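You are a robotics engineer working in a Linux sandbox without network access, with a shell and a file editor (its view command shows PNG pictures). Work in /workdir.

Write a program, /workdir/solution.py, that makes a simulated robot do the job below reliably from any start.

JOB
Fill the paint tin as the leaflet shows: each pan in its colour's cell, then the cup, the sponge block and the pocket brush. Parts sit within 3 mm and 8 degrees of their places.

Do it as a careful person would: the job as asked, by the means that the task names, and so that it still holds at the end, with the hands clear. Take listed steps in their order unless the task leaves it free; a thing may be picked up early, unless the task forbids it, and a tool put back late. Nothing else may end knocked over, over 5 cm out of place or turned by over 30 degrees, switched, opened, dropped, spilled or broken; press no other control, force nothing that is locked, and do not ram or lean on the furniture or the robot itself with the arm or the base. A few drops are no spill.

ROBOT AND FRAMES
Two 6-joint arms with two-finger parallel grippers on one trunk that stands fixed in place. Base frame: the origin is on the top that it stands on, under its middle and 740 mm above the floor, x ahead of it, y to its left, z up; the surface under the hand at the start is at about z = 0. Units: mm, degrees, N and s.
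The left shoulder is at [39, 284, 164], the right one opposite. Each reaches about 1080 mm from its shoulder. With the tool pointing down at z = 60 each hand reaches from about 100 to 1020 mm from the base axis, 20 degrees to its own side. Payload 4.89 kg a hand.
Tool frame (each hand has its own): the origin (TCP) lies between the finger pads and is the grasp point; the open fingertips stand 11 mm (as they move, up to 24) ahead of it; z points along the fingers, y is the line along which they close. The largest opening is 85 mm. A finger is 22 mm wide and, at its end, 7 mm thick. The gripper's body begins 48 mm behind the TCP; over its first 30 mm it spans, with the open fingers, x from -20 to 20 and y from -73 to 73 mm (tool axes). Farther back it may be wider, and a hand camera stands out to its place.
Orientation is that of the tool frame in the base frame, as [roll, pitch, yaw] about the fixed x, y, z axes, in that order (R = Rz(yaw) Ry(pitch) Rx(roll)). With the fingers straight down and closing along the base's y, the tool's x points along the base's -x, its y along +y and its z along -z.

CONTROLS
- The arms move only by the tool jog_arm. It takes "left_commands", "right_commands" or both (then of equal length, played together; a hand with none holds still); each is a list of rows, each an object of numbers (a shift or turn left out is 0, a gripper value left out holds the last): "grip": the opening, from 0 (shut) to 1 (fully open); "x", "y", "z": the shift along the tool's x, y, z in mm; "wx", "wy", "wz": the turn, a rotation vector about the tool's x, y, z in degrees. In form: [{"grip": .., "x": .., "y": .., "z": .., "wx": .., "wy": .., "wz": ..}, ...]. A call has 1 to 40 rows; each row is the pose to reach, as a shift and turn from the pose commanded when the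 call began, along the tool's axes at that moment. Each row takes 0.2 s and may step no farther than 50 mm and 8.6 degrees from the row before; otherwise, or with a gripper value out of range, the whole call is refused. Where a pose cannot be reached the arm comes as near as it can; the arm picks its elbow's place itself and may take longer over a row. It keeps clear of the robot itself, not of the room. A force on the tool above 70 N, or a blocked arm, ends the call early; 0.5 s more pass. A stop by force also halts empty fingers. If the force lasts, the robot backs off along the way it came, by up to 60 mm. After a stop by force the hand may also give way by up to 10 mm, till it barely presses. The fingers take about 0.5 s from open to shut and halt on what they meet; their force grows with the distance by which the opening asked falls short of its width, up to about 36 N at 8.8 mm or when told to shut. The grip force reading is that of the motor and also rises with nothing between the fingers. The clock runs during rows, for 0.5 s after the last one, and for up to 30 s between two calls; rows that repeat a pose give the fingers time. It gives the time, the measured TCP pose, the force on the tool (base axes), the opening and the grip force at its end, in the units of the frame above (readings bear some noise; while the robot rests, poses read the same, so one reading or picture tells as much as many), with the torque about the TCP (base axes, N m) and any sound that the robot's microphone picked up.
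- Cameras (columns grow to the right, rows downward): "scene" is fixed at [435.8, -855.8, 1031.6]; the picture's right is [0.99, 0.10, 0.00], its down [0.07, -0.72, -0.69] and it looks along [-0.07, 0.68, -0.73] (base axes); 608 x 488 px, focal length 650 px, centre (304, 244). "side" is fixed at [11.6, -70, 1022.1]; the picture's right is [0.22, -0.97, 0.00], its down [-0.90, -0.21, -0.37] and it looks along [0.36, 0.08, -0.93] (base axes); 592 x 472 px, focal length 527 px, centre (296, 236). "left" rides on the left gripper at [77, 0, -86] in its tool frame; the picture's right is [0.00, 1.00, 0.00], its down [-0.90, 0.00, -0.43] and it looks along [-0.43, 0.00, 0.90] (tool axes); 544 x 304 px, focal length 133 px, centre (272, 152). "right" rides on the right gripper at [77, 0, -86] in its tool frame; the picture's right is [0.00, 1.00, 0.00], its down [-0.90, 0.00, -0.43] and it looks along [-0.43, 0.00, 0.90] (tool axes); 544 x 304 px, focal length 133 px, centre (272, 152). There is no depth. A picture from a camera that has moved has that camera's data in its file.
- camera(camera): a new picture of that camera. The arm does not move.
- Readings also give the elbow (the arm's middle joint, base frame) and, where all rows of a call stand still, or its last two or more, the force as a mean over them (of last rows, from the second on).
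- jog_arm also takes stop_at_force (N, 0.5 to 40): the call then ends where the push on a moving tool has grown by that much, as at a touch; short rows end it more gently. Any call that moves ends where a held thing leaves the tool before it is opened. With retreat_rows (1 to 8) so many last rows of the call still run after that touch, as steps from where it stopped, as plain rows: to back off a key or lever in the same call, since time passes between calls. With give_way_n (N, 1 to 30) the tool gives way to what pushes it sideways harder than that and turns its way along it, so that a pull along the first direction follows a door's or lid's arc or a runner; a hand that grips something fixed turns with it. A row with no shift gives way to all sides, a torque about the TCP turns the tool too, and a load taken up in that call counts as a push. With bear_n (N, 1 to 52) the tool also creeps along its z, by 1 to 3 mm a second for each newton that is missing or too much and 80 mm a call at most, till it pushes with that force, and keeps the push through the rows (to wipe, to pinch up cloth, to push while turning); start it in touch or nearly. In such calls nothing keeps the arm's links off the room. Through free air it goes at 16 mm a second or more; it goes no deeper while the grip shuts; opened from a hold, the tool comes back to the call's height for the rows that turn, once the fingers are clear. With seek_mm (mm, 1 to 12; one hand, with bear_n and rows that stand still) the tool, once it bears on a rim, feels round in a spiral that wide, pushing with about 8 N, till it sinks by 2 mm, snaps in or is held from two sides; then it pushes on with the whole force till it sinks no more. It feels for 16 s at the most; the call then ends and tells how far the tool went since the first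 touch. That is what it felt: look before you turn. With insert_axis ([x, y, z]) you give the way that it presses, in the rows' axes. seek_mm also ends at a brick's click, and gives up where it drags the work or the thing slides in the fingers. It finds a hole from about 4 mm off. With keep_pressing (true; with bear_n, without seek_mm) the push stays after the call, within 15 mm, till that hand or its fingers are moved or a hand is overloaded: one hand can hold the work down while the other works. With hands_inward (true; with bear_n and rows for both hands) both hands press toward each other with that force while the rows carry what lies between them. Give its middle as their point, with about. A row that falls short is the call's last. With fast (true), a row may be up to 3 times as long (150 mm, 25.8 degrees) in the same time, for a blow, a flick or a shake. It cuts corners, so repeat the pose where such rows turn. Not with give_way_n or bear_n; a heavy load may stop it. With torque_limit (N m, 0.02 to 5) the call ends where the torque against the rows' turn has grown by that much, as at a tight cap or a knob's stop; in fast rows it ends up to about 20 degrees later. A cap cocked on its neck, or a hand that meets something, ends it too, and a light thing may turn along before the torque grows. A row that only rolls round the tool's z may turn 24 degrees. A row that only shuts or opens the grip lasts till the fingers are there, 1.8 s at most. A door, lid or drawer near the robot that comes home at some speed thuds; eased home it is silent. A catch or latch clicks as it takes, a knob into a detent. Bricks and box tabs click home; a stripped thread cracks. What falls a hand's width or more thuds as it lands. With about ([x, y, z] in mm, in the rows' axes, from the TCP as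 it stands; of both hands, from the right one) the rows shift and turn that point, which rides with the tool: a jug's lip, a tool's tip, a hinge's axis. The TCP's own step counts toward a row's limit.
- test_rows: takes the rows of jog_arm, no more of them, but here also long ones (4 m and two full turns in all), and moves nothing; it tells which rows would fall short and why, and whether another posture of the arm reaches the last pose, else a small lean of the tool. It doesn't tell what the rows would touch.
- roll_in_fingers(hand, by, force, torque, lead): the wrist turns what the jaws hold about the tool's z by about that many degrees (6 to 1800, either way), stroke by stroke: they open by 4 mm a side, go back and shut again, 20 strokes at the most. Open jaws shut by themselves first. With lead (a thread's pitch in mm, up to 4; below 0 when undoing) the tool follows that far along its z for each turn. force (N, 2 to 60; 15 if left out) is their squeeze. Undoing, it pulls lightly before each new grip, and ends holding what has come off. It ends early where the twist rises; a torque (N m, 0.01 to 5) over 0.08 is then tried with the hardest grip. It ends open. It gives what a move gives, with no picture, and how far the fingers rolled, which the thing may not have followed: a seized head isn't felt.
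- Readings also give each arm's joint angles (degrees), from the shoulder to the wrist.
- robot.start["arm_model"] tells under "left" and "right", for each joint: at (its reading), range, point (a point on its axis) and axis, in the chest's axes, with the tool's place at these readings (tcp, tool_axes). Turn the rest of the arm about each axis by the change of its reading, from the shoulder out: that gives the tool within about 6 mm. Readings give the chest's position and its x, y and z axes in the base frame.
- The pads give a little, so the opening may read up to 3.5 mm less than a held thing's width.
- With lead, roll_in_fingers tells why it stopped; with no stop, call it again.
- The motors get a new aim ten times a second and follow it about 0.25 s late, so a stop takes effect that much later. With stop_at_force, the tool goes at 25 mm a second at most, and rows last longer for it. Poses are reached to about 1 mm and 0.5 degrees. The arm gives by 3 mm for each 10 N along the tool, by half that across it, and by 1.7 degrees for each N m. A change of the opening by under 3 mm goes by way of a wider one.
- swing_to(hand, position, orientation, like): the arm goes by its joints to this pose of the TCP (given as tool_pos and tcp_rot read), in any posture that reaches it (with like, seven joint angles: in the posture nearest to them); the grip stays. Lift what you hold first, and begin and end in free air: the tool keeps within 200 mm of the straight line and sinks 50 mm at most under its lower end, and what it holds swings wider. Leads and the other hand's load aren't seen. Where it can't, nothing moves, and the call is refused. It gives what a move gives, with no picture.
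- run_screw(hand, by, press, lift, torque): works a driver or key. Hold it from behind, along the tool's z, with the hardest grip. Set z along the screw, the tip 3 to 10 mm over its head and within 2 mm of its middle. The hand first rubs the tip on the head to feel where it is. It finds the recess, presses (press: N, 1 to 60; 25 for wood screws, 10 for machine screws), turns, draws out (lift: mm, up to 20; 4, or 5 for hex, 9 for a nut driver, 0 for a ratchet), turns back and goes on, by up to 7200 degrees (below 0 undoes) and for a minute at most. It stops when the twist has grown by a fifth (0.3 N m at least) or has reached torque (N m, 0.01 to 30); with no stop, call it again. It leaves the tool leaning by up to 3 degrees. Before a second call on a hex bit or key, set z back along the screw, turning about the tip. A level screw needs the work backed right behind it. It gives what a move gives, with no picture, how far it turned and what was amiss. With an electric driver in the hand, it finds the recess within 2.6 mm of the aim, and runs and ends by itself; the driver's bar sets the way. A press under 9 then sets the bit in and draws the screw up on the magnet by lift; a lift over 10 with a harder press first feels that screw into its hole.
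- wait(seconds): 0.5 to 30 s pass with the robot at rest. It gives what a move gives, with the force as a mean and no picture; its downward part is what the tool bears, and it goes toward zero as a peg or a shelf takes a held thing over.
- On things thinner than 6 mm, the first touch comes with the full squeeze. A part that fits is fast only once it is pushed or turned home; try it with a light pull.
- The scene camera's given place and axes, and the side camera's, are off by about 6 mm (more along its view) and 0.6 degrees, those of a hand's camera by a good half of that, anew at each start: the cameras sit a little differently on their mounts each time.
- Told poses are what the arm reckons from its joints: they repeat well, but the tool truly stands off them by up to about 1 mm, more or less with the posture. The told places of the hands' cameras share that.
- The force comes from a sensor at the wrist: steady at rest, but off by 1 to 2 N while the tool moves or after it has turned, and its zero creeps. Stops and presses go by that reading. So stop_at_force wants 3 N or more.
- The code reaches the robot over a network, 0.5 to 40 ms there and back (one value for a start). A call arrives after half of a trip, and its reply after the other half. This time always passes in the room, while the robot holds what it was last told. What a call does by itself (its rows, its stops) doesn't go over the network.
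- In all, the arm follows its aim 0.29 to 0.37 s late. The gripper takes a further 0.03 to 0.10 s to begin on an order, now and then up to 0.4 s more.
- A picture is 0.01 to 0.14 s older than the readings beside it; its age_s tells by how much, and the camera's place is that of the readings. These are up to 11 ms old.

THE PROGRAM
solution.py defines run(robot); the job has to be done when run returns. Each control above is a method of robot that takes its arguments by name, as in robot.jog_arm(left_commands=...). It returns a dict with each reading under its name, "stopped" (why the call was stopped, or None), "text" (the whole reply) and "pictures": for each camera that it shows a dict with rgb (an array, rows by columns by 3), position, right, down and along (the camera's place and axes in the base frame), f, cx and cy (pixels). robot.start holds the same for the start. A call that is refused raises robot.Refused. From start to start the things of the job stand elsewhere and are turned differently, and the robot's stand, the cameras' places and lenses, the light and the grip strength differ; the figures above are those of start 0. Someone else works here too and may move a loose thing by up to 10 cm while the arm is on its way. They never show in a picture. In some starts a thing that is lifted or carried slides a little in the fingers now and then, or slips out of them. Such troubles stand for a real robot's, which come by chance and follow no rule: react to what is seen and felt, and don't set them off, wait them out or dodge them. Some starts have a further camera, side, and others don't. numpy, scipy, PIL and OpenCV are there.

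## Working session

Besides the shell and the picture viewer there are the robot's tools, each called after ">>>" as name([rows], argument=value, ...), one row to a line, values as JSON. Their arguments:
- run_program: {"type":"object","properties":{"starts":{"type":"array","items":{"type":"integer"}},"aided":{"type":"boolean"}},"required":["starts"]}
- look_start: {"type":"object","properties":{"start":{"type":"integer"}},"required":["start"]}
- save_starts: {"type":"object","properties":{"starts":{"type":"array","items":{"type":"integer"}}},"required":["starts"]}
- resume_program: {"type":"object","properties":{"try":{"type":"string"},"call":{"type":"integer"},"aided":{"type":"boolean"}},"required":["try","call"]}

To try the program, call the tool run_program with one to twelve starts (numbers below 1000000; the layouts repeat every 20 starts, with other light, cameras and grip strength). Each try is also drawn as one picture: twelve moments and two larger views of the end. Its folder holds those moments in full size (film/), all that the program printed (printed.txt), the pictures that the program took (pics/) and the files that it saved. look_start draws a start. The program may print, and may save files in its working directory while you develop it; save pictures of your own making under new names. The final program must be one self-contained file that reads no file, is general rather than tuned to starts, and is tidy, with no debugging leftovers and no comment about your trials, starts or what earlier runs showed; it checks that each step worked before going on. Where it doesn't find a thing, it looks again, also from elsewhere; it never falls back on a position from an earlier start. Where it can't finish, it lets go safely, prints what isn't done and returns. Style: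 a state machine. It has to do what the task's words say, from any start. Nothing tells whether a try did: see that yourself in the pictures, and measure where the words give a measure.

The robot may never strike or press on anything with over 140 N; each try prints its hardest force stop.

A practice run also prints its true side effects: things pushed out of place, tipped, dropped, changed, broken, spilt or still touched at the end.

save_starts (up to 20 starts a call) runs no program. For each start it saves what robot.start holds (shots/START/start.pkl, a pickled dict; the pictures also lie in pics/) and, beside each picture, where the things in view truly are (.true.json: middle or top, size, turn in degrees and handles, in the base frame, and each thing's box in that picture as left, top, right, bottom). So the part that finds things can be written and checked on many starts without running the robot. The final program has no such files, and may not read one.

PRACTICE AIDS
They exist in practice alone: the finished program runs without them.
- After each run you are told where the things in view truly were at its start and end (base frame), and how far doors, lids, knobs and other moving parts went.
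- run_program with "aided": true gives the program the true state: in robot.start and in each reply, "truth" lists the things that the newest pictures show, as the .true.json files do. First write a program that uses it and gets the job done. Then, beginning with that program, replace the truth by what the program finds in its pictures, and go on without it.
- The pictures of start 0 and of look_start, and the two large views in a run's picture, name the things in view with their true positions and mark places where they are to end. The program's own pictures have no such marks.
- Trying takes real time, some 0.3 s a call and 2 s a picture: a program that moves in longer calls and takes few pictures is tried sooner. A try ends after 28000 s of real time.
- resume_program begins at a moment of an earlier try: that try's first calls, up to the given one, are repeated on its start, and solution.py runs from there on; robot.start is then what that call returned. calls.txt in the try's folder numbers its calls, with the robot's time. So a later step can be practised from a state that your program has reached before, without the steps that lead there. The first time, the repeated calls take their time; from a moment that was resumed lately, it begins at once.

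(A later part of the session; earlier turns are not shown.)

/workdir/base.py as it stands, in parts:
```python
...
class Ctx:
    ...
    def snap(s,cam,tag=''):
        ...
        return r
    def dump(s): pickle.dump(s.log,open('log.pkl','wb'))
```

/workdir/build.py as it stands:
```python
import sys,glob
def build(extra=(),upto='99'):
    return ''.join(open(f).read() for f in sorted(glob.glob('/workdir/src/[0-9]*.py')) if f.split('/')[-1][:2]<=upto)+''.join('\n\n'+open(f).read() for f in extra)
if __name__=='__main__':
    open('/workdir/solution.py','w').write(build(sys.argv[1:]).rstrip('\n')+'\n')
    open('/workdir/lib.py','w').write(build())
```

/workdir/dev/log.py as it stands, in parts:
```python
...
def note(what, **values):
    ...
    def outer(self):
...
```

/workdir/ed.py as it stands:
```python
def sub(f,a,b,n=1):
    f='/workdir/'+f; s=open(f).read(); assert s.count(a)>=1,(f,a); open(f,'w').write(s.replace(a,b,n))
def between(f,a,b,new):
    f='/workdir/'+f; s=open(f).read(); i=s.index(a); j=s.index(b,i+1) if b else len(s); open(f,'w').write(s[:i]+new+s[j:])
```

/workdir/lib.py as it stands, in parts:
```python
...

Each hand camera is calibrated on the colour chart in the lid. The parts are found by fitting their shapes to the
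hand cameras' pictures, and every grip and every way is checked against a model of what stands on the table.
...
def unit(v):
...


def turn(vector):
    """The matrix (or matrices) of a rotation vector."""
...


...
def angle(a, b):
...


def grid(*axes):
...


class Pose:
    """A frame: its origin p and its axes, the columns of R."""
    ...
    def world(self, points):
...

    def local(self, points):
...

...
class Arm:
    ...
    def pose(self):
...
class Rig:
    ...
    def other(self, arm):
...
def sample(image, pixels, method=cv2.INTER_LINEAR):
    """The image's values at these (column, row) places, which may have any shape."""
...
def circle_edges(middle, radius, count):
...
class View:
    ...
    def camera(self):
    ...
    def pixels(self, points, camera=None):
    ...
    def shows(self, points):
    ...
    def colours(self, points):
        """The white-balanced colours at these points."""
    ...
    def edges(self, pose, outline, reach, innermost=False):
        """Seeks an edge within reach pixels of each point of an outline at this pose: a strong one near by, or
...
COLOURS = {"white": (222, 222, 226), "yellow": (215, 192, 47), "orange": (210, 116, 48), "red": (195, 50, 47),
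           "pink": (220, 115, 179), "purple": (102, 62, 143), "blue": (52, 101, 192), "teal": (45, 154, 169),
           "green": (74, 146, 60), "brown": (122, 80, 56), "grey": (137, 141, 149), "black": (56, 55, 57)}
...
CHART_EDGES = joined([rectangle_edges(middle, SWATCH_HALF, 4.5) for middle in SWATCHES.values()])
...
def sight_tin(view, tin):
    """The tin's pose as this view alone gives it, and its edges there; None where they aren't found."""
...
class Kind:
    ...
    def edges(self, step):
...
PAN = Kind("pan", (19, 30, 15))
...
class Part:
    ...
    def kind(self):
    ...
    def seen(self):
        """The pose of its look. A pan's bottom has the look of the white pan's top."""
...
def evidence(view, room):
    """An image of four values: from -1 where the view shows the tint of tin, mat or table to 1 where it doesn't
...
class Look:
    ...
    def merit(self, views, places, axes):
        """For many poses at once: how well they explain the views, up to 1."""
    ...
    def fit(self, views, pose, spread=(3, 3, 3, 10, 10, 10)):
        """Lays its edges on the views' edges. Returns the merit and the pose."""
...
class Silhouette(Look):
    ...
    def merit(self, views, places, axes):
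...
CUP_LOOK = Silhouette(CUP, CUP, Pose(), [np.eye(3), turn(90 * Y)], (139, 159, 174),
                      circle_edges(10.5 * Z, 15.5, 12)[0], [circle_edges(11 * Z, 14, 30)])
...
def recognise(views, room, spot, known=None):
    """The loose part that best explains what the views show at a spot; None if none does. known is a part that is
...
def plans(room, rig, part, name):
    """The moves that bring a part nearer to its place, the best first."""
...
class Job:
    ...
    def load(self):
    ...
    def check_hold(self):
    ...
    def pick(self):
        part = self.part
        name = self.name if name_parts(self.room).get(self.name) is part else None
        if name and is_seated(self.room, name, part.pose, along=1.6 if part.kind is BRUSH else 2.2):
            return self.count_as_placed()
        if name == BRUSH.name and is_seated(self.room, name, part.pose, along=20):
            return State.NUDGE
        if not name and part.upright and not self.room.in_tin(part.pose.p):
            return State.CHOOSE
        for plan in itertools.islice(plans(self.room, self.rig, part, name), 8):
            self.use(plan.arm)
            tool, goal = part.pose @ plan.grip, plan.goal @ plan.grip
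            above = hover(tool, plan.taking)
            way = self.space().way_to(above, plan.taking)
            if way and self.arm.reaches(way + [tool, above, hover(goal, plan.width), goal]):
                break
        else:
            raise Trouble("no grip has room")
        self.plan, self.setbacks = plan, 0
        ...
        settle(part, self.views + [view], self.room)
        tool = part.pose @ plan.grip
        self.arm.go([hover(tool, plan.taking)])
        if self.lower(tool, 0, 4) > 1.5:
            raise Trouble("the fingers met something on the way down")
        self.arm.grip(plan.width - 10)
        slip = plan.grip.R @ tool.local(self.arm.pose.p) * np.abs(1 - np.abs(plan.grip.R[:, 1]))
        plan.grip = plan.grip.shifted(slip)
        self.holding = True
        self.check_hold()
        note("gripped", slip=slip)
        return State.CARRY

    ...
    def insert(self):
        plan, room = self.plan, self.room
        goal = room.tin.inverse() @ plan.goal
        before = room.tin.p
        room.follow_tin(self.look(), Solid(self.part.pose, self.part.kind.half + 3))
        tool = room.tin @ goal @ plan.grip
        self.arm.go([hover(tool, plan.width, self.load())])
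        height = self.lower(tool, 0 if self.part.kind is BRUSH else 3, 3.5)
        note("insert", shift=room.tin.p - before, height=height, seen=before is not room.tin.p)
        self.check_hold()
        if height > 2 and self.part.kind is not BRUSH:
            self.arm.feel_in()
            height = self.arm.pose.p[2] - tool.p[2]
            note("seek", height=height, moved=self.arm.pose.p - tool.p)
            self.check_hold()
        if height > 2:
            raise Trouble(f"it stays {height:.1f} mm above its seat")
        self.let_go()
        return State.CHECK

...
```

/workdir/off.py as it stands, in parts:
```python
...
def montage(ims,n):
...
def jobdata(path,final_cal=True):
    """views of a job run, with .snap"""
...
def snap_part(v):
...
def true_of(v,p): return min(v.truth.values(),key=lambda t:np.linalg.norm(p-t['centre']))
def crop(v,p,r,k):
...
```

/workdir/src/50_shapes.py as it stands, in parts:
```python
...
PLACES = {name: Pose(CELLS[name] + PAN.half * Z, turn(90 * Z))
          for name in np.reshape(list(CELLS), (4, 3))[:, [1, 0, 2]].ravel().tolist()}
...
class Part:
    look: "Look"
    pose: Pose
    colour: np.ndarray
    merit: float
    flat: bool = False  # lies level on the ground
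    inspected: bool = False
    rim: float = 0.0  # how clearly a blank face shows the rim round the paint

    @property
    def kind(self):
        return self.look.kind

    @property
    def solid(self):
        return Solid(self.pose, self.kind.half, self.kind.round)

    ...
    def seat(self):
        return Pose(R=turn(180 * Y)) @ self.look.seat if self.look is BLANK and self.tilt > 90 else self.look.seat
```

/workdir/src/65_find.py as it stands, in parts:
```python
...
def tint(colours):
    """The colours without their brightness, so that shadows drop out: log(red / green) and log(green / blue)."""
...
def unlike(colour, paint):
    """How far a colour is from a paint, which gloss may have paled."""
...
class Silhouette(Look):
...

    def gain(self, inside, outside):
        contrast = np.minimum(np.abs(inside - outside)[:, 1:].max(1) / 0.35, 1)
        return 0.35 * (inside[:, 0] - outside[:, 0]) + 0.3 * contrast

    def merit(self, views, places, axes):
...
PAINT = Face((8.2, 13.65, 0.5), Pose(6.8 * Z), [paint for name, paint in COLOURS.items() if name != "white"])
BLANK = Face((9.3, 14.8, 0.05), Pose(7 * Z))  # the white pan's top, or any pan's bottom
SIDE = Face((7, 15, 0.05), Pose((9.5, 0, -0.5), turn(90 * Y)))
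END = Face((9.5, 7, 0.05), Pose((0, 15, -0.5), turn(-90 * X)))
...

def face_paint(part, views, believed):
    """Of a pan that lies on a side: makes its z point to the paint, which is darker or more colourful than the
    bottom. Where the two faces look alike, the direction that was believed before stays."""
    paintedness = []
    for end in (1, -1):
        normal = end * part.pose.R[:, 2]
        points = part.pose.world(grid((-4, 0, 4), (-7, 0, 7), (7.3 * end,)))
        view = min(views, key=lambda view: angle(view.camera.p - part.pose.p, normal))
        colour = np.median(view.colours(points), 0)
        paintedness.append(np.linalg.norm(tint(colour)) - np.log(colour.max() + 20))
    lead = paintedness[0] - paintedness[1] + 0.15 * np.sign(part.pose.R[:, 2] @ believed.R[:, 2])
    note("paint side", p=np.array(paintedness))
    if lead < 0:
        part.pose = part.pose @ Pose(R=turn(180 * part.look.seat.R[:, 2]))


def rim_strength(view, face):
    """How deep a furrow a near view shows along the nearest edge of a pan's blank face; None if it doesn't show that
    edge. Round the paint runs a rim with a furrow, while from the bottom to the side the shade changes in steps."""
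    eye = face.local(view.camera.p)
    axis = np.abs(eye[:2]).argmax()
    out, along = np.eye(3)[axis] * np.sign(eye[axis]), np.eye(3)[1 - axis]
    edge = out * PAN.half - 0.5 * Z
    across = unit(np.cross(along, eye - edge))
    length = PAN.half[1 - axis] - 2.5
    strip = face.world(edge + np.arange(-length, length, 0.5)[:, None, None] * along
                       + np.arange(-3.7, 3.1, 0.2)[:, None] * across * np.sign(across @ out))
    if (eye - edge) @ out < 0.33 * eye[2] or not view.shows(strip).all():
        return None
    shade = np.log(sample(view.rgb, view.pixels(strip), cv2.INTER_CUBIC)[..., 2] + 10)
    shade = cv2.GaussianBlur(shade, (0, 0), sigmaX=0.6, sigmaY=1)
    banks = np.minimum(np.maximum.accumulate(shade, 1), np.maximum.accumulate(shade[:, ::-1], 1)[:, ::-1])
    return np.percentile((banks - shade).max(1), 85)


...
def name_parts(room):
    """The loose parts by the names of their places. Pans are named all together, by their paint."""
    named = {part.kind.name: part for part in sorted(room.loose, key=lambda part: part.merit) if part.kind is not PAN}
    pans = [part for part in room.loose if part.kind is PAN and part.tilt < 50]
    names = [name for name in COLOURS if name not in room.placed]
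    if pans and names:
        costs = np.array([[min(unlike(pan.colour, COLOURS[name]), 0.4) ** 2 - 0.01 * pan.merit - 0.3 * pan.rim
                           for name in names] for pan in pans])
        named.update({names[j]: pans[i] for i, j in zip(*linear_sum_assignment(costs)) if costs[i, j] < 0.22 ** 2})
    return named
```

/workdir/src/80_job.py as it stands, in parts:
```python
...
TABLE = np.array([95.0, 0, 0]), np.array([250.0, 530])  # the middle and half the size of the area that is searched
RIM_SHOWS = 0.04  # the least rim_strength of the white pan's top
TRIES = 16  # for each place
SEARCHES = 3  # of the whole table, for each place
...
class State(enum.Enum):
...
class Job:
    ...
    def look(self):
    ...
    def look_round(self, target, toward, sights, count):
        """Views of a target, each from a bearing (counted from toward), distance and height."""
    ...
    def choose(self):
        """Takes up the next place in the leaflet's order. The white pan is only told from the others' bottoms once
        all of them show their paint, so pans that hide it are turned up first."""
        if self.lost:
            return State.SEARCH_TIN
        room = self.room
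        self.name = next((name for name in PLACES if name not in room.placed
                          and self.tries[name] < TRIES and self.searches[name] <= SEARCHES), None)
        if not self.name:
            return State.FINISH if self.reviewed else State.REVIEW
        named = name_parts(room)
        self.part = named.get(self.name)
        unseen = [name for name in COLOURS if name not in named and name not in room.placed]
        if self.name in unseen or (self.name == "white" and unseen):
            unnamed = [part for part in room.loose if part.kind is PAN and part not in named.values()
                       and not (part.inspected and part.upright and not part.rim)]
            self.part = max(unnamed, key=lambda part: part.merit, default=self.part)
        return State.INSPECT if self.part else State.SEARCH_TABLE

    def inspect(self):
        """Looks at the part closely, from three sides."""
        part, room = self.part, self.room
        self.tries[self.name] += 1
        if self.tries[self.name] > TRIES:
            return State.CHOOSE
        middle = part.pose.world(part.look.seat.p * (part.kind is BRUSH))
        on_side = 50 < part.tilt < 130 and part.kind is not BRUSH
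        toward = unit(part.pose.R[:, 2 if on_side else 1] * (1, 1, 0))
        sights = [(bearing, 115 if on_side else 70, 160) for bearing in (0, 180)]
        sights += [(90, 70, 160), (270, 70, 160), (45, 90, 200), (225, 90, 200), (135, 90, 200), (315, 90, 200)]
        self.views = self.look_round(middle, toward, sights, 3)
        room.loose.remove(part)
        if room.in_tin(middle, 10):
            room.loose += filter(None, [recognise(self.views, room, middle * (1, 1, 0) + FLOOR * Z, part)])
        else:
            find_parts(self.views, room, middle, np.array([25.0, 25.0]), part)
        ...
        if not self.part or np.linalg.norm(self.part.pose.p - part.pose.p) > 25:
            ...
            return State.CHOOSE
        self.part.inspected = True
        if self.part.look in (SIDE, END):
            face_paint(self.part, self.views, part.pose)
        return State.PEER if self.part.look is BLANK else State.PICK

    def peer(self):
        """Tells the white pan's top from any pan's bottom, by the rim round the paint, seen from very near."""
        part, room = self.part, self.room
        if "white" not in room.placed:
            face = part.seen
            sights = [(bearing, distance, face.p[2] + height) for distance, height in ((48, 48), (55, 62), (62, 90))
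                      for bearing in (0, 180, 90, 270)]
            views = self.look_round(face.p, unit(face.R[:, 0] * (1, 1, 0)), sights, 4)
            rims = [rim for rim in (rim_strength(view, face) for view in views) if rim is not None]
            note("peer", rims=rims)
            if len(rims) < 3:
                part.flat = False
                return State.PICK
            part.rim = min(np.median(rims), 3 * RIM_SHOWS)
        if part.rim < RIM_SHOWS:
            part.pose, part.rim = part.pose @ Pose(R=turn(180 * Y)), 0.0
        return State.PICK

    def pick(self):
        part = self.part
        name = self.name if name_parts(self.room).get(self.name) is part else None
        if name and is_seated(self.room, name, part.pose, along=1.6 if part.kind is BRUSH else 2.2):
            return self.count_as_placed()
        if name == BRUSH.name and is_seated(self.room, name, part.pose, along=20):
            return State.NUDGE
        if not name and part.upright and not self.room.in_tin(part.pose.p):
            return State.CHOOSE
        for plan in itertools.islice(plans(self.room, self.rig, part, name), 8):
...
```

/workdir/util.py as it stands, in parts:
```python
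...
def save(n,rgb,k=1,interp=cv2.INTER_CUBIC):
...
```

View /workdir/v/a.png

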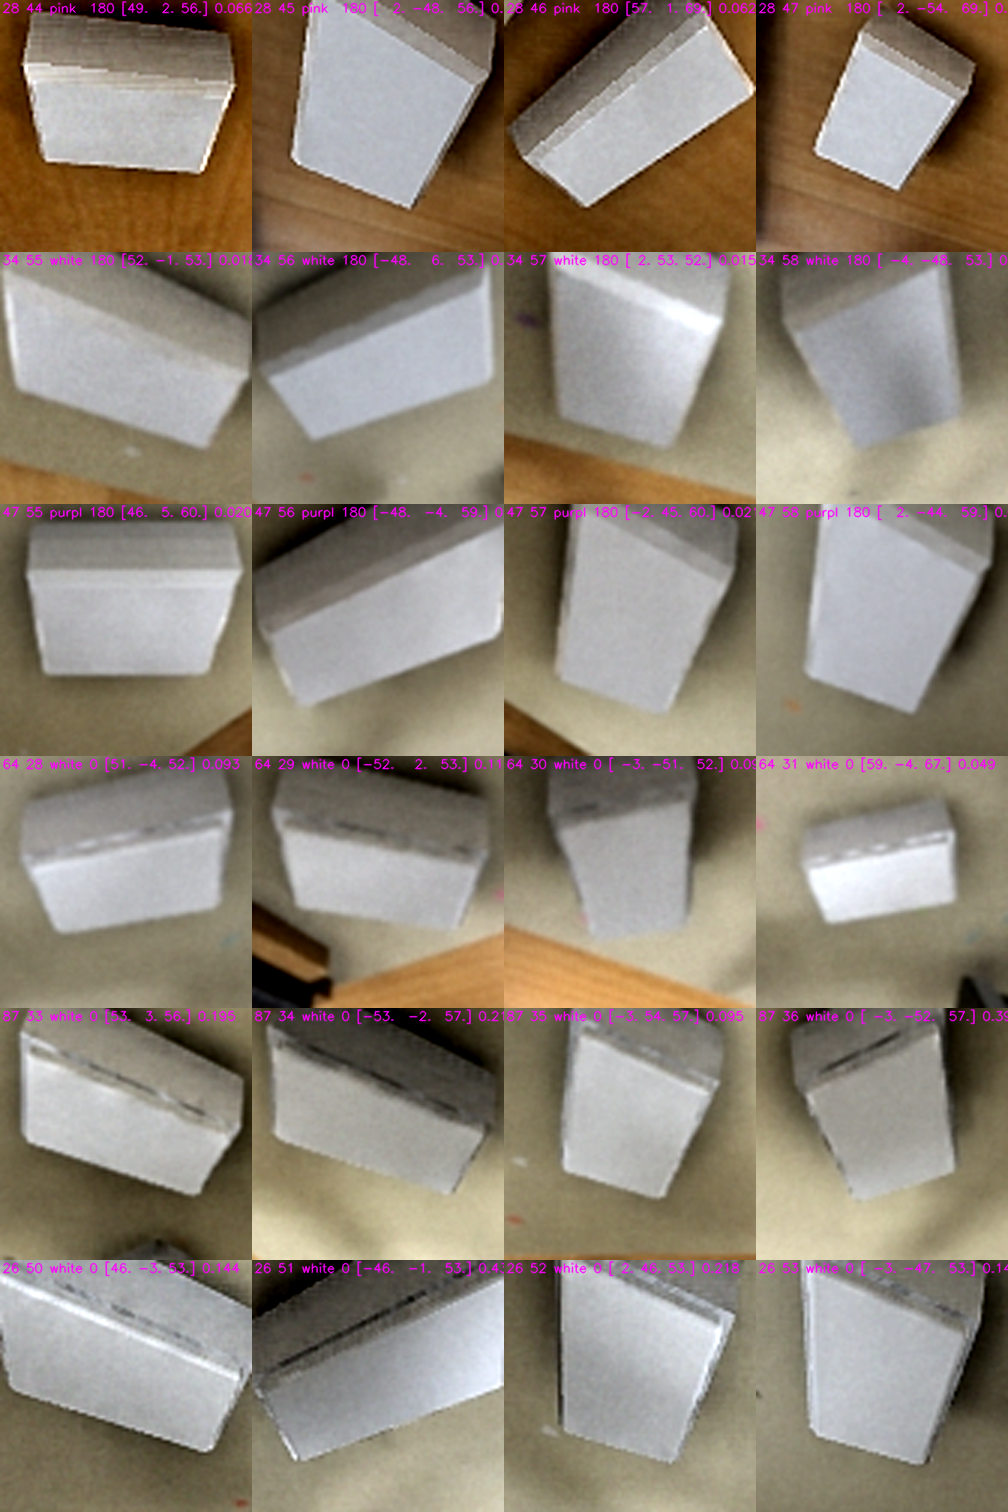

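```bash
cd /workdir && sed -n 79,100p runs/015_start47/notes.txt | grep -v -E "hover|gripped|lifted" | cut -c1-150; echo ....; grep -n -A14 "DROP blue" runs/015_start34/notes.txt | cut -c1-150;  echo ....; grep -n -A22 "DROP cup" runs/015_start34/notes.txt | cut -c1-150; grep -n "green" runs/015_start34/notes.txt | cut -c1-150 | head -8
```

```text
510s INSPECT white look1 [320.,65.,19.] tilt180 m0.93
  [98] inspected look1 m=0.93 true white  d=[0.6,1.4,0.5] tilt=180/0
  [102] peer rims=[0.03,0.03,0.03,0.02]
  plan left final=False w=30.0 depth=-1.4 lean=38 look1 flat=True tilt=180 m=0.93
  [104] put down height=0.51 true white  d=[0.3,1.,0.4] tilt=90/90 yaw=41.0
566s INSPECT white look1 [320.,65.,19.] tilt90 m0.93
  [107] paint side p=[-4.57,-5.1]
  [107] inspected look2 m=0.84 true white  d=[-0.2,2.5,0.5] tilt=90/90
  plan left final=False w=30.0 depth=-3.5 lean=45 look2 flat=True tilt=90 m=0.84
  [109] put down height=1.6 true white  d=[0.7,1.3,0.9] tilt=178/0 yaw=180.0
598s INSPECT white look2 [320.,65.,18.] tilt0 m0.84
  [112] inspected look1 m=0.86 true white  d=[0.1,0.4,0.5] tilt=180/0
  [116] peer rims=[0.02,0.03,0.03,0.07]
  plan left final=False w=30.0 depth=-1.5 lean=38 look1 flat=True tilt=180 m=0.86
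....
210:  DROP blue at [-8.,-2.,0.] -> [-4.,42.,26.] tilt=98 world [236.0, 142.0, 26.0]
211-1072s RECOVER blue look0 [232.,98.,57.] tilt0 m0.94
212-1073s SEARCH_TIN blue look0 [232.,98.,57.] tilt0 m0.94
213-  [206] stray spot=[240.67,130.59,13.] merit=[0.95]
214-1085s INSPECT blue look2 [236.,143.,25.] tilt96 m0.95
215-  [209] paint side p=[-4.45,-5.15]
216-  [209] inspected look2 m=0.94 true blue p d=[0.2,-0.1,0.3] tilt=98/93
217-  !! PICK: no grip has room
218-1093s RECOVER blue look2 [236.,142.,26.] tilt93 m0.94
219-1097s INSPECT blue look2 [236.,142.,26.] tilt93 m0.94
220-  [212] paint side p=[-4.28,-5.2]
221-  [212] inspected look2 m=0.93 true blue p d=[0.,0.,0.3] tilt=98/92
222-  !! PICK: no grip has room
223-1104s RECOVER blue look2 [236.,142.,26.] tilt92 m0.93
224-1108s INSPECT blue look2 [236.,142.,26.] tilt92 m0.93
....
442:  DROP cup at [125.,24.,0.] -> [119.,26.,24.] tilt=0 world [359.0, 126.0, 24.0]
443-1823s RECOVER cup look5 [365.,124.,64.] tilt0 m0.74
444-1825s SEARCH_TIN cup look5 [365.,124.,64.] tilt0 m0.74
445-  [368] stray spot=[360.72,125.54,13.] merit=[]
446-1838s SEARCH_NEAR cup look5 [365.,124.,64.] tilt0 m0.74
447-1848s SEARCH_TABLE cup 
448-1901s SEARCH_TABLE cup 
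449-1962s SEARCH_TABLE cup 
450-2025s SEARCH_TABLE cup 
451-2025s INSPECT sponge block look4 [514.,-199.,9.] tilt0 m0.75
452-  [440] inspected look4 m=0.82 true sponge d=[0.4,0.5,0.] tilt=0/0
453-  [441] hover merit=0.7 gap=[0.39,1.84]
454-  [441] gripped slip=[-0.17,-0.,0.05] true sponge d=[-0.5,0.2,0.] tilt=1/0 yaw=-133.0
455-  plan right final=True w=26.0 depth=1.9 lean=0 look4 flat=True tilt=0 m=0.82
456-  [441] lifted  true sponge d=[-0.7,-0.1,-0.5] tilt=0/0 yaw=-133.0
457-  [442] insert shift=[-0.71,-0.79,0.] height=4.89 seen=True true sponge d=[0.1,-0.1,-0.1] tilt=1/0 yaw=-90.0
458-  [442] seek height=-0.21 moved=[1.76,-0.74,-0.21] true sponge d=[-0.6,0.3,-0.2] tilt=0/0 yaw=-90.0
459-  [443] check merit=0.84 gap=[1.35,1.46] unlike=0.03 true sponge d=[1.2,-0.2,0.] tilt=0/0 yaw=-90.0
460-2068s INSPECT brush look6 [339.,408.,24.] tilt90 m0.93
461-  [447] inspected look6 m=0.94 true pocket d=[0.8,0.2,-0.1] tilt=90/90
462-  [448] hover merit=0.85 gap=[0.39,1.19]
463-  [448] gripped slip=[-0.75,-0.,0.51] true pocket d=[-0.8,-0.1,-0.1] tilt=90/90 yaw=90.0
464-  plan left final=False w=11.5 depth=3.3 lean=0 look6 flat=False tilt=90 m=0.94
284:1225s INSPECT green look0 [173.,-186.,16.] tilt0 m0.77
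285:  [251] inspected look0 m=0.85 true green  d=[0.6,-0.3,0.5] tilt=0/0
287:  [252] gripped slip=[-0.06,0.,-0.] true green  d=[-0.7,-0.,-0.5] tilt=0/0 yaw=-180.0
289:  [252] lifted  true green  d=[-0.8,-0.2,-0.4] tilt=0/0 yaw=-180.0
290:  [253] put down height=0.2 true green  d=[-0.9,0.1,-0.3] tilt=0/0 yaw=-150.0
291:1260s INSPECT green look0 [230.,-124.,17.] tilt0 m0.85
292:  [256] inspected look0 m=0.86 true green  d=[0.8,0.1,0.5] tilt=0/0
294:  [257] gripped slip=[0.29,0.,0.3] true green  d=[-0.7,-0.1,-0.5] tilt=0/0 yaw=-150.0
```

```bash
cd /workdir && cat > t24.py <<'E'
from off import *
import lib
def blur_of(views,tin):
    """equivalent sigma of swatch edges"""
    out=[]; over=[]
    for v in views:
        s=sight_tin(v,tin)
        if not s: continue
        e=v.edges(s[0],CHART_EDGES,1)
        steps=np.arange(-16,17)/4
        prof=sample(v.rgb,e.pixels[:,None]+e.normals[:,None]*steps[:,None],cv2.INTER_CUBIC)
        step=prof[:,-4:].mean(1)-prof[:,:4].mean(1)
        good=np.linalg.norm(step,axis=1)>120
        p=((prof-prof[:,:4].mean(1,keepdims=True))*step[:,None]).sum(2)/(step**2).sum(1)[:,None]
        out.append(p[good])
    return np.median(np.vstack(out),0)
import pickle
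R={}
for d in sorted(glob.glob('runs/01[2-5]_*')):
    r=d[5:]
    rig,room,views=jobdata(r)
    for arm in rig.arms:
        vs=[v for v in views if v.tag=='calibrate' and v.arm is arm]
        p=blur_of(vs,room.tin)
        sl=p[18]-p[14]
        print(r,arm.side,f'slope {sl:.2f} sigma {1/(sl*2.507):.2f} over {p.max()-1:.2f} {p.min():.2f}',end='')
        pv=[v for v in views if v.tag in('peer','near') and v.arm is arm and v.truth and v.snap['part'][0]==1]
        R[r,arm.side]=(sl,[])
        for v in pv:
            part=snap_part(v); t=true_of(v,part.pose.p)
            if part.tilt>90: part.pose=part.pose@Pose(R=turn(180*Y))
            face=part.seen
            eye = face.local(v.camera.p); axis = np.abs(eye[:2]).argmax()
            out, along = np.eye(3)[axis] * np.sign(eye[axis]), np.eye(3)[1 - axis]
            edge = out * PAN.half - 0.5 * Z; across = unit(np.cross(along, eye - edge)); length = PAN.half[1 - axis] - 2.5
            strip = face.world(edge + np.arange(-length, length, 0.5)[:, None, None] * along + np.arange(-3.7, 3.1, 0.2)[:, None] * across * np.sign(across @ out))
            if (eye - edge) @ out < 0.33 * eye[2] or not v.shows(strip).all() or t['tilt'] not in (0,180,179,1): continue
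            R[r,arm.side][1].append((v.index,t['name'][:5],t['tilt'],v.rgb.astype(np.uint8),v.pixels(strip),np.linalg.norm(eye)))
        print(' n',len(R[r,arm.side][1]))
pickle.dump(R,open('rims.pkl','wb'))
E
python3 t24.py
```

```text
012_start0 left slope 0.55 sigma 0.72 over 0.04 -0.04 n 0
012_start0 right slope 0.76 sigma 0.53 over 0.06 -0.03 n 1
012_start12 left slope 0.83 sigma 0.48 over 0.08 -0.06 n 0
012_start12 right slope 0.65 sigma 0.61 over 0.04 -0.03 n 0
012_start5 left slope 0.54 sigma 0.74 over 0.04 -0.04 n 0
012_start5 right slope 0.85 sigma 0.47 over 0.08 -0.07 n 0
012_start8 left slope 0.63 sigma 0.63 over 0.04 -0.04 n 0
012_start8 right slope 0.62 sigma 0.64 over 0.04 -0.04 n 17Traceback (most recent call last):
  File "/workdir/t24.py", line 21, in <module>
    rig,room,views=jobdata(r)
                   ~~~~~~~^^^
  File "/workdir/off.py", line 60, in jobdata
    s=int(path.split('start')[1]); D=pickle.load(open(path+'/log.pkl','rb')); rig=rig_of(s); room=Room()
                                                 ~~~~^^^^^^^^^^^^^^^^^^^^^^
FileNotFoundError: [Errno 2] No such file or directory: '/workdir/runs/013_start109/log.pkl'
```

```bash
cd /workdir && sed -i "s#for d in sorted(glob.glob('runs/01\[2-5\]_\*')):#for d in [os.path.dirname(f) for f in sorted(glob.glob('runs/01[2-5]_*/log.pkl'))]:#" t24.py && python3 t24.py | tail -22; cat > t25.py <<'E'
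from off import *
from collections import defaultdict
R=pickle.load(open('rims.pkl','rb'))
def rim(rgb,px,extra):
    im=rgb.astype(np.float32)
    if extra>0.05: im=cv2.GaussianBlur(im,(0,0),extra)
    shade=np.log(sample(im,px,cv2.INTER_CUBIC)[...,2]+10)
    shade=cv2.GaussianBlur(shade,(0,0),sigmaX=0.6,sigmaY=1)
    banks=np.minimum(np.maximum.accumulate(shade,1),np.maximum.accumulate(shade[:,::-1],1)[:,::-1])
    return np.percentile((banks-shade).max(1),85)
for (r,side),(sl,L) in R.items():
    G=defaultdict(list)
    for i,n,t,rgb,px,dist in L:
        if dist<105: G[n,t>90].append([rim(rgb,px,e) for e in (0,0.5,0.7,0.9)])
    for k,f in G.items():
        f=np.array(f); print(r,side,f'sl {sl:.2f}',k,len(f),'median',np.median(f,0).round(3),'min',f.min(0).round(3),'max',f.max(0).round(3))
E
python3 t25.py
```

```text
012_start12 left slope 0.83 sigma 0.48 over 0.08 -0.06 n 0
012_start12 right slope 0.65 sigma 0.61 over 0.04 -0.03 n 0
012_start5 left slope 0.54 sigma 0.74 over 0.04 -0.04 n 0
012_start5 right slope 0.85 sigma 0.47 over 0.08 -0.07 n 0
012_start8 left slope 0.63 sigma 0.63 over 0.04 -0.04 n 0
012_start8 right slope 0.62 sigma 0.64 over 0.04 -0.04 n 17
013_start131 left slope 0.68 sigma 0.58 over 0.04 -0.04 n 0
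013_start131 right slope 0.60 sigma 0.67 over 0.05 -0.05 n 24
013_start64 left slope 0.41 sigma 0.96 over 0.02 -0.02 n 14
013_start64 right slope 0.60 sigma 0.67 over 0.04 -0.03 n 9
013_start87 left slope 0.65 sigma 0.62 over 0.05 -0.05 n 0
013_start87 right slope 0.57 sigma 0.70 over 0.04 -0.03 n 21
014_start26 left slope 0.65 sigma 0.61 over 0.05 -0.04 n 0
014_start26 right slope 0.78 sigma 0.51 over 0.07 -0.06 n 4
014_start51 left slope 0.83 sigma 0.48 over 0.09 -0.05 n 0
014_start51 right slope 0.85 sigma 0.47 over 0.07 -0.06 n 4
015_start28 left slope 0.60 sigma 0.67 over 0.04 -0.04 n 0
015_start28 right slope 0.94 sigma 0.42 over 0.12 -0.09 n 32
015_start34 left slope 0.63 sigma 0.64 over 0.03 -0.03 n 0
015_start34 right slope 0.42 sigma 0.96 over 0.01 -0.02 n 28
015_start47 left slope 0.84 sigma 0.47 over 0.08 -0.07 n 20
015_start47 right slope 0.48 sigma 0.83 over 0.03 -0.03 n 12
012_start0 right sl 0.76 ('white', False) 1 median [0.245 0.217 0.185 0.159] min [0.245 0.217 0.185 0.159] max [0.245 0.217 0.185 0.159]
012_start8 right sl 0.62 ('pink ', True) 1 median [0.009 0.003 0.001 0.   ] min [0.009 0.003 0.001 0.   ] max [0.009 0.003 0.001 0.   ]
012_start8 right sl 0.62 ('white', False) 16 median [0.066 0.043 0.021 0.008] min [0.02  0.007 0.    0.   ] max [0.088 0.063 0.038 0.02 ]
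013_start131 right sl 0.60 ('white', False) 12 median [0.146 0.128 0.094 0.046] min [0.036 0.018 0.002 0.   ] max [0.219 0.172 0.145 0.121]
013_start131 right sl 0.60 ('white', True) 12 median [0.015 0.006 0.003 0.001] min [0.007 0.001 0.    0.   ] max [0.021 0.012 0.009 0.007]
013_start64 left sl 0.41 ('white', False) 6 median [0.092 0.076 0.057 0.043] min [0.048 0.026 0.006 0.   ] max [0.162 0.134 0.107 0.084]
013_start64 left sl 0.41 ('white', True) 4 median [0.008 0.005 0.003 0.001] min [0.004 0.    0.    0.   ] max [0.026 0.02  0.015 0.009]
013_start64 right sl 0.60 ('white', False) 3 median [0.134 0.097 0.042 0.021] min [0.067 0.053 0.036 0.01 ] max [0.26  0.209 0.159 0.126]
013_start64 right sl 0.60 ('white', True) 3 median [0.02  0.007 0.001 0.   ] min [0.009 0.001 0.    0.   ] max [0.028 0.008 0.001 0.   ]
013_start87 right sl 0.57 ('white', False) 16 median [0.235 0.187 0.132 0.105] min [0.095 0.063 0.028 0.012] max [1.15  1.054 0.983 0.91 ]
014_start26 right sl 0.78 ('white', False) 4 median [0.183 0.157 0.131 0.101] min [0.144 0.12  0.096 0.081] max [0.436 0.346 0.276 0.228]
014_start51 right sl 0.85 ('white', False) 4 median [0.208 0.171 0.125 0.091] min [0.137 0.107 0.081 0.06 ] max [0.238 0.194 0.151 0.113]
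015_start28 right sl 0.94 ('pink ', True) 32 median [0.053 0.024 0.007 0.001] min [0.019 0.008 0.001 0.   ] max [0.071 0.043 0.019 0.011]
015_start34 right sl 0.42 ('white', True) 28 median [0.012 0.008 0.004 0.002] min [0.005 0.003 0.001 0.   ] max [0.023 0.016 0.01  0.006]
015_start47 left sl 0.84 ('white', True) 20 median [0.028 0.014 0.008 0.005] min [0.019 0.008 0.002 0.001] max [0.071 0.034 0.023 0.016]
015_start47 right sl 0.48 ('purpl', True) 4 median [0.019 0.012 0.008 0.004] min [0.013 0.007 0.004 0.002] max [0.021 0.015 0.011 0.008]
015_start47 right sl 0.48 ('white', False) 4 median [0.267 0.236 0.203 0.175] min [0.152 0.13  0.104 0.078] max [0.286 0.249 0.21  0.18 ]
015_start47 right sl 0.48 ('white', True) 4 median [0.013 0.007 0.002 0.   ] min [0.004 0.002 0.    0.   ] max [0.016 0.013 0.01  0.007]
```

```bash
cd /workdir && cat > t25.py <<'E'
from off import *
from collections import defaultdict
R=pickle.load(open('rims.pkl','rb'))
def crisp(im):
    a,b=(np.percentile(np.hypot(*np.gradient(x)),99.5) for x in (im,cv2.GaussianBlur(im,(0,0),1.5)))
    return a/b
def rim(im,px):
    shade=np.log(sample(im,px,cv2.INTER_CUBIC)+10)
    shade=cv2.GaussianBlur(shade,(0,0),sigmaX=0.6,sigmaY=1)
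    banks=np.minimum(np.maximum.accumulate(shade,1),np.maximum.accumulate(shade[:,::-1],1)[:,::-1])
    return np.percentile((banks-shade).max(1),85)
def soft(im,lim):
    n=0
    while crisp(im)>lim and n<8: im=cv2.GaussianBlur(im,(0,0),0.4); n+=1
    return im,n
for (r,side),(sl,L) in sorted(R.items(),key=lambda e:e[1][0]):
    G=defaultdict(list)
    for i,n,t,rgb,px,dist in L:
        im=rgb[...,2].astype(np.float32)
        if dist<105: G[n,t>90].append([crisp(im),rim(im,px)]+[x for lim in (1.9,1.75) for s,k in [soft(im,lim)] for x in (k,rim(s,px))])
    for k,f in G.items():
        f=np.array(f); print(r,side,f'sl {sl:.2f}',k,len(f),'median',np.median(f,0).round(3),'crisp',f[:,0].min().round(2),f[:,0].max().round(2))
E
python3 t25.py
```

```text
013_start64 left sl 0.41 ('white', False) 6 median [1.606 0.092 0.    0.092 0.    0.092] crisp 1.52 1.65
013_start64 left sl 0.41 ('white', True) 4 median [1.585 0.008 0.    0.008 0.    0.008] crisp 1.53 1.62
015_start34 right sl 0.42 ('white', True) 28 median [1.614 0.012 0.    0.012 0.    0.012] crisp 1.59 1.65
015_start47 right sl 0.48 ('purpl', True) 4 median [1.814 0.019 0.    0.019 2.    0.013] crisp 1.79 1.83
015_start47 right sl 0.48 ('white', False) 4 median [1.8   0.267 0.    0.267 2.    0.244] crisp 1.77 1.8
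015_start47 right sl 0.48 ('white', True) 4 median [1.854 0.013 0.    0.013 3.    0.009] crisp 1.74 1.88
013_start87 right sl 0.57 ('white', False) 16 median [1.978 0.235 2.    0.197 5.    0.16 ] crisp 1.85 2.04
013_start131 right sl 0.60 ('white', False) 12 median [2.009 0.146 2.    0.129 6.    0.098] crisp 1.88 2.1
013_start131 right sl 0.60 ('white', True) 12 median [2.013 0.015 2.    0.009 5.    0.005] crisp 1.84 2.08
013_start64 right sl 0.60 ('white', False) 3 median [2.029 0.134 2.    0.109 5.    0.068] crisp 1.99 2.15
013_start64 right sl 0.60 ('white', True) 3 median [1.902 0.02  1.    0.02  4.    0.003] crisp 1.85 1.96
012_start8 right sl 0.62 ('pink ', True) 1 median [1.896 0.009 0.    0.009 3.    0.003] crisp 1.9 1.9
012_start8 right sl 0.62 ('white', False) 16 median [1.908 0.066 0.5   0.058 4.    0.03 ] crisp 1.86 1.95
012_start0 right sl 0.76 ('white', False) 1 median [2.401 0.245 7.    0.181 8.    0.174] crisp 2.4 2.4
014_start26 right sl 0.78 ('white', False) 4 median [2.422 0.183 7.    0.129 8.    0.118] crisp 2.3 2.6
015_start47 left sl 0.84 ('white', True) 20 median [2.609 0.028 8.    0.007 8.    0.006] crisp 2.51 2.86
014_start51 right sl 0.85 ('white', False) 4 median [2.383 0.208 7.    0.121 8.    0.112] crisp 2.37 2.45
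015_start28 right sl 0.94 ('pink ', True) 32 median [2.541 0.053 7.    0.006 8.    0.004] crisp 2.41 2.59
```

```bash
cd /workdir && cp -r src src_015 && cat > e1.py <<'E'
from ed import *
sub('src/50_shapes.py','''    rim: float = 0.0  # how clearly a blank face shows the rim round the paint
''','''    rims: tuple = (0.0, 0.0)  # a pan's rim_strength on its top and on its bottom, where these were seen to be blank
''')
sub('src/50_shapes.py','''        return Pose(R=turn(180 * Y)) @ self.look.seat if self.look is BLANK and self.tilt > 90 else self.look.seat
''','''        return Pose(R=turn(180 * Y)) @ self.look.seat if self.look is BLANK and self.tilt > 90 else self.look.seat

    def swap_faces(self):
        """Takes a pan's top for its bottom, and its bottom for its top."""
        axis = Y if self.look is BLANK else self.look.seat.R[:, 2]
        self.pose, self.rims = self.pose @ Pose(R=turn(180 * axis)), self.rims[::-1]
''')
between('src/65_find.py','def face_paint','def rim_strength','''def face_paint(part, views):
    """Of a pan that lies on a side: makes its z point to the darker or more colourful face, as the likelier top."""
    paintedness = []
    for end in (1, -1):
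        normal = end * part.pose.R[:, 2]
        points = part.pose.world(grid((-4, 0, 4), (-7, 0, 7), (7.3 * end,)))
        view = min(views, key=lambda view: angle(view.camera.p - part.pose.p, normal))
        colour = np.median(view.colours(points), 0)
        paintedness.append(np.linalg.norm(tint(colour)) - np.log(colour.max() + 20))
    note("paint side", p=np.array(paintedness))
    if paintedness[0] < paintedness[1]:
        part.swap_faces()


def softened(image):
    """The image, blurred just enough to undo the halos of a camera that sharpens its edges."""
    fine, coarse = (np.percentile(np.hypot(*np.gradient(version)), 99.5)
                    for version in (image, cv2.GaussianBlur(image, (0, 0), 1.5)))
    return cv2.GaussianBlur(image, (0, 0), 0.9 * np.sqrt(max(fine / coarse - 1.95, 0.01)))


''')
sub('src/65_find.py','''    shade = np.log(sample(view.rgb, view.pixels(strip), cv2.INTER_CUBIC)[..., 2] + 10)
''','''    shade = np.log(sample(softened(view.rgb[..., 2].copy()), view.pixels(strip), cv2.INTER_CUBIC) + 10)
''')
between('src/65_find.py','    if pans and names:','','''    if pans and names:
        misfits = np.array([[unlike(pan.colour, COLOURS[name]) for name in names] for pan in pans])
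        favour = np.array([[0.06 + 0.01 * pan.merit + pan.rims[0]] for pan in pans])
        gains = (favour - misfits ** 2) * (misfits < 0.24)
        named.update({names[j]: pans[i] for i, j in zip(*linear_sum_assignment(-gains)) if gains[i, j]})
    return named

''')
f='src/80_job.py'
sub(f,'RIM_SHOWS = 0.04 ','RIM_SHOWS = 0.036 ')
sub(f,'TRIES = 16','TRIES = 20')
sub(f,'not (part.inspected and part.upright and not part.rim)]','not (part.inspected and part.upright and part.look is PAINT)]')
between(f,'        self.part.inspected = True\n','    def pick(self)','''        self.part.inspected = True
        sameness = self.part.pose.R[:, 2] @ part.pose.R[:, 2]
        if self.part.look in (BLANK, SIDE, END) and part.inspected and abs(sameness) > 0.8:
            if sameness < 0:
                self.part.swap_faces()
            self.part.rims = part.rims
        elif self.part.look in (SIDE, END):
            face_paint(self.part, self.views)
        return State.PEER if self.part.look is BLANK and self.part.tilt < 90 else State.PICK

    def peer(self):
        """Tells the white pan's top from any pan's bottom, by the rim round the paint, seen from very near."""
        part, room = self.part, self.room
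        top, bottom = part.rims
        if not top and "white" not in room.placed:
            face = part.seen
            sights = [(bearing, distance, face.p[2] + height) for distance, height in ((48, 48), (55, 62), (62, 90))
                      for bearing in (0, 180, 90, 270)]
            views = self.look_round(face.p, unit(face.R[:, 0] * (1, 1, 0)), sights, 4)
            rims = [rim for rim in (rim_strength(view, face) for view in views) if rim is not None]
            note("peer", rims=np.array(rims) * 10)
            if len(rims) < 3:
                part.flat = False
                return State.PICK
            top = max(np.median(rims), 0.001)
            part.rims = top, bottom
        rivals = [other.rims[0] for other in room.loose if other.look is BLANK]
        if top < (bottom or max(RIM_SHOWS, *rivals)):
            part.swap_faces()
        return State.PICK

''')
E
python3 e1.py && python3 build.py && cat > t26.py <<'E'
from off import *
rig,room,views=jobdata('015_start34')
v=views[210]; s=v.snap
room.tin=Pose(*s['tin'])
for n in s['placed']: room.placed[n]=Part(PAINT,room.tin@PLACES[n],np.zeros(3),1)
p=snap_part(v); room.loose=[p]
print(s['placed'],room.tin.local(p.pose.p),(room.tin.R.T@p.pose.R).round(2), room.tin.p)
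ims=[crop(views[i],p.pose.p,45,4) for i in (207,208,209)]
v=views[368]; print(v.tag, true_of(v,np.array([359,126,24])))
ims+=[crop(views[i],np.array([359,126,24.]),45,4) for i in (366,367,368)]
save('a',montage(ims,3))
for m in (0.3,-0.5,-1,-2):
    lib.MARGINS=(m,m)
    t=time.time(); pl=next(plans(room,rig,p,None),None)
    print(m,pl and (pl.arm.side,pl.width,pl.depth,pl.taking,(room.tin.R.T@(p.pose@pl.grip).R).round(2).tolist()),time.time()-t)
E
python3 t26.py
```

```text
['yellow', 'orange', 'pink', 'red', 'purple', 'teal'] [-4.41442459 41.79340249 25.69761701] [[ 0.23 -0.84  0.49]
 [ 0.07 -0.49 -0.87]
 [ 0.97  0.23 -0.05]] [240.11088854 100.28738639   0.        ]
search_tin {'name': 'small water cup', 'centre': [359.0, 126.0, 24.0], 'size': [34.0, 34.0, 22.0], 'yaw': 173.0, 'tilt': 0, 'foot_top_z': [13.0, 35.0]}
0.3 None 2.400846481323242
-0.5 None 2.47353458404541
-1 None 2.3851964473724365
-2 None 2.3613696098327637
```

View /workdir/v/a.png

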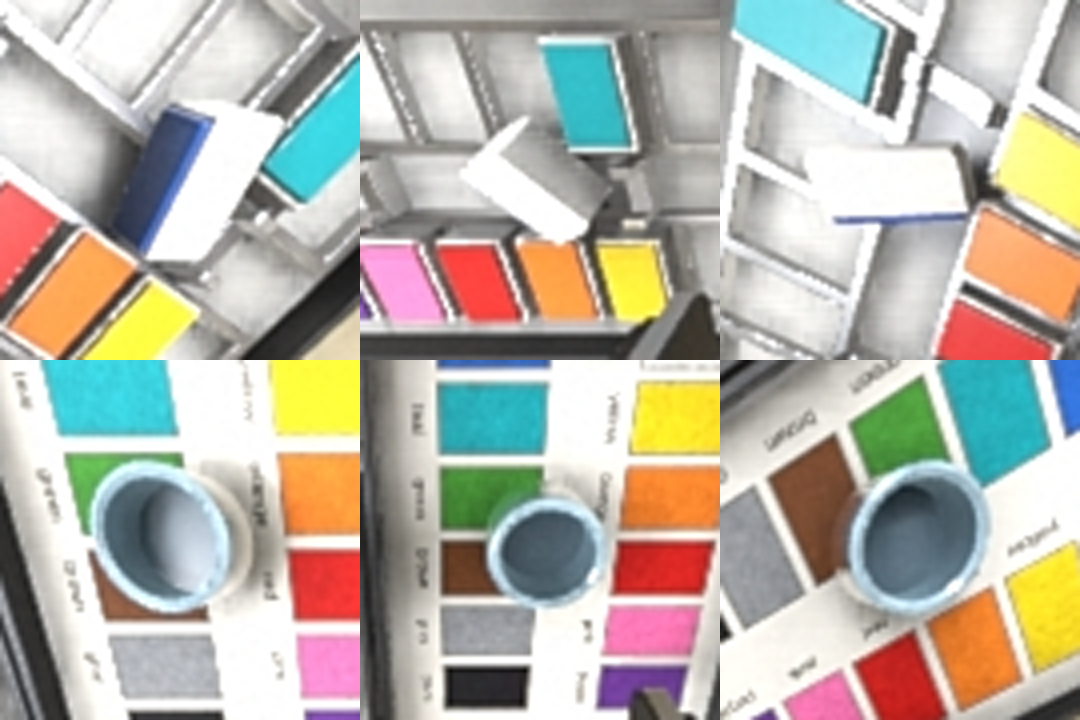

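```bash
cd /workdir && cat > e1.py <<'E'
from ed import *
between('src/70_grips.py','    closings = circle_edges','            if angle(part.pose.R @ approach','''    closings = circle_edges(np.zeros(3), 1, 12)[0] if kind.round else [X, -X, Y, -Y, Z, -Z]
    for closing in closings:
        for approach in turn(np.outer(np.arange(0, 360, 7.5), closing)) @ (X if closing[2] else Z):
''')
E
python3 e1.py && python3 build.py && cat >> t26.py <<'E'
v=views[368]; s=v.snap
room.placed={n:Part(PAINT,room.tin@PLACES[n],np.zeros(3),1) for n in s['placed']}
vs=[views[i] for i in (366,367,368)]
for v in vs: v.evidence=evidence(v,room)
lib.LEAST_MERIT=0
known=Part(CUP_LOOK,Pose((365,124,64)),np.array([139,159,174.]),0.7)
q=recognise(vs,room,np.array([360.7,125.5,13]),known)
print(q.merit,q.pose.p,q.tilt)
m,pose=CUP_LOOK.fit(vs,Pose((359,126,24))); print(m,pose.p,CUP_LOOK.merit(vs,pose.p[None],pose.R[None]),CUP_LOOK.colour(vs,room,pose),unlike(CUP_LOOK.colour(vs,room,pose),known.colour))
E
python3 t26.py
```

```text
['yellow', 'orange', 'pink', 'red', 'purple', 'teal'] [-4.41442459 41.79340249 25.69761701] [[ 0.23 -0.84  0.49]
 [ 0.07 -0.49 -0.87]
 [ 0.97  0.23 -0.05]] [240.11088854 100.28738639   0.        ]
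search_tin {'name': 'small water cup', 'centre': [359.0, 126.0, 24.0], 'size': [34.0, 34.0, 22.0], 'yaw': 173.0, 'tilt': 0, 'foot_top_z': [13.0, 35.0]}
0.3 ('left', np.float64(15.0), np.float64(-3.0), np.float64(29.0), [[-0.87, -0.49, -0.0], [-0.49, 0.87, 0.06], [-0.03, 0.05, -1.0]]) 1.0357038974761963
-0.5 ('left', np.float64(15.0), np.float64(-1.5), np.float64(29.0), [[-0.86, -0.49, -0.11], [-0.49, 0.87, -0.01], [0.1, 0.05, -0.99]]) 0.877140998840332
-1 ('left', np.float64(15.0), np.float64(0.0), np.float64(29.0), [[-0.87, -0.49, -0.0], [-0.49, 0.87, 0.06], [-0.03, 0.05, -1.0]]) 0.6641268730163574
-2 ('left', np.float64(15.0), np.float64(4.0), np.float64(20.0), [[-0.86, -0.49, -0.11], [-0.49, 0.87, -0.01], [0.1, 0.05, -0.99]]) 0.675217866897583
0.535646547182296 [355.93019191 125.97040402  28.69561997] 18.352246018832023
0.6516308284851456 [358.9235862  126.23238219  24.76544438] [0.3794206] [180.72774976 204.37519185 217.83320324] 0.10296219799868794
```

```bash
cd /workdir && cat > e1.py <<'E'
from ed import *
sub('src/65_find.py','''    def gain(self, inside, outside):
        contrast = np.minimum(np.abs(inside - outside)[:, 1:].max(1) / 0.35, 1)
        return 0.35 * (inside[:, 0] - outside[:, 0]) + 0.3 * contrast
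''','''    def covers(self, seen):
        """From -1 to 1: whether the body is where this evidence was read. Before known things, its tint tells."""
        likeness = 1 - np.linalg.norm(seen[:, 1:3] - seen[:, 2:] - tint(self.paints[0]), axis=1) / 0.13
        return np.where(seen[:, 0] == 0, np.maximum(likeness, -1), seen[:, 0])

    def gain(self, inside, outside):
        contrast = np.minimum(np.abs(inside - outside)[:, 1:].max(1) / 0.35, 1)
        return 0.35 * (self.covers(inside) - self.covers(outside)) + 0.3 * contrast
''')
E
python3 e1.py && python3 build.py && python3 t26.py | tail -2; cat t10.py | head -50
```

```text
0.7155516388419978 [358.88997596 126.15662396  24.00828987] 0.0003663057101369158
0.7665780116408454 [358.9235862  126.23238219  24.76544438] [0.60931496] [180.72774976 204.37519185 217.83320324] 0.10296219799868794
from off import *
import sys
E=[];ims=[]
NAMES={PAINT:'paint',BLANK:'blank',SIDE:'side',END:'end',SPONGE_LOOK:'sponge',CUP_LOOK:'cup',BRUSH_LOOK:'brush'}
def expect(n,t):
    if 'pan' not in n: return {SPONGE:SPONGE_LOOK,CUP:CUP_LOOK,BRUSH:BRUSH_LOOK}[kind_of(n)]
    return SIDE if 55<t['tilt']<125 else BLANK if t['tilt']>125 or 'white' in n else PAINT
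for s in RUNS:
    rig,room,views=dataset(s); T=alltruth(views); sv=[v for v in views if v.tag=='survey']; t0=time.time()
    for v in views: v.evidence=evidence(v,room)
    find_parts(sv,room,room.tin.world((95,0,0)),(230,520)); N={p:n for n,p in name_parts(room).items()}; out=[]; seen=set()
    for p in room.loose:
        n=min(T,key=lambda n:np.linalg.norm(p.pose.p-T[n]['centre'])); t=T[n]
        if np.linalg.norm(p.pose.p-t['centre'])>15: out.append(('false',NAMES[p.look],p.pose.p.round(),round(p.merit,2))); continue
        seen.add(n); d,dt,dy=pose_err(p.kind,p.pose,t)
        if p.look is not expect(n,t) or N.get(p,'') not in n or (p not in N and t['tilt']<50) or np.abs(d).max()>2.5 or abs(dt)>8 or p.merit<0.62: out.append((n[:8],NAMES[p.look],N.get(p),round(float(p.merit),2),d.round(1).tolist(),round(dt),t['tilt']))
        E.append((0,*d,dt,dy,p.merit))
        cv=[v for v in views if n in v.tag and n in v.truth and v.truth[n]['centre']==t['centre']]
        if len(cv)>1:
            c=(p.pose@p.look.seat).p.copy(); c[2]=room.ground(c); q=recognise(cv,room,c)
            if q is None: out.append(('close none',n)); continue
            d,dt,dy=pose_err(q.kind,q.pose,t); E.append((1,*d,dt,dy,q.merit))
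            if q.look is not expect(n,t) or np.abs(d).max()>2 or abs(dt)>5 or abs(dy)>4 or q.merit<0.62: out.append(('close',n[:8],NAMES[q.look],round(float(q.merit),2),d.round(1).tolist(),round(dt),round(dy),t['tilt']))
    print(s,round(time.time()-t0),'missing',set(T)-seen,out)
E=np.array(E)
for k in (0,1): print((E[:,0]==k).sum(),np.percentile(E[E[:,0]==k,1:],(0,5,50,95,100),axis=0).round(2))
```

```bash
cd /workdir && cat > e1.py <<'E'
from ed import *
f='src/80_job.py'
sub(f,'''        for plan in itertools.islice(plans(self.room, self.rig, part, name), 8):
''','''        self.lost = part  # till it is held: if anything goes wrong, it and its neighbours are looked for again
        for plan in itertools.islice(plans(self.room, self.rig, part, name), 8):
''')
sub(f,'''        self.holding = True
        self.check_hold()
''','''        self.holding, self.lost = True, None
        self.check_hold()
''')
sub(f,'''        before = room.tin.p
''','''        before = room.tin.p  # dev
''')
E
python3 e1.py && cat > build.py <<'E'
import sys,glob,re
def build(extra=(),upto='99'):
    return ''.join(open(f).read() for f in sorted(glob.glob('/workdir/src/[0-9]*.py')) if f.split('/')[-1][:2]<=upto)+''.join('\n\n'+open(f).read() for f in extra)
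def clean(s):
    return ''.join(l for l in s.splitlines(True) if not re.match(r'\s*note\(',l) and not l.rstrip().endswith('# dev'))
if __name__=='__main__':
    s=build(sys.argv[1:]).rstrip('\n')+'\n'
    open('/workdir/solution.py','w').write(s if sys.argv[1:] else clean(s))
    open('/workdir/lib.py','w').write(build())
E
python3 build.py && python3 -m pyflakes solution.py; awk 'length>120{print FILENAME": "FNR}' solution.py; wc solution.py; python3 build.py dev/log.py
```

```text
solution.py: 887
 1989 11986 98485 solution.py
python3.13: No module named pyflakes
```

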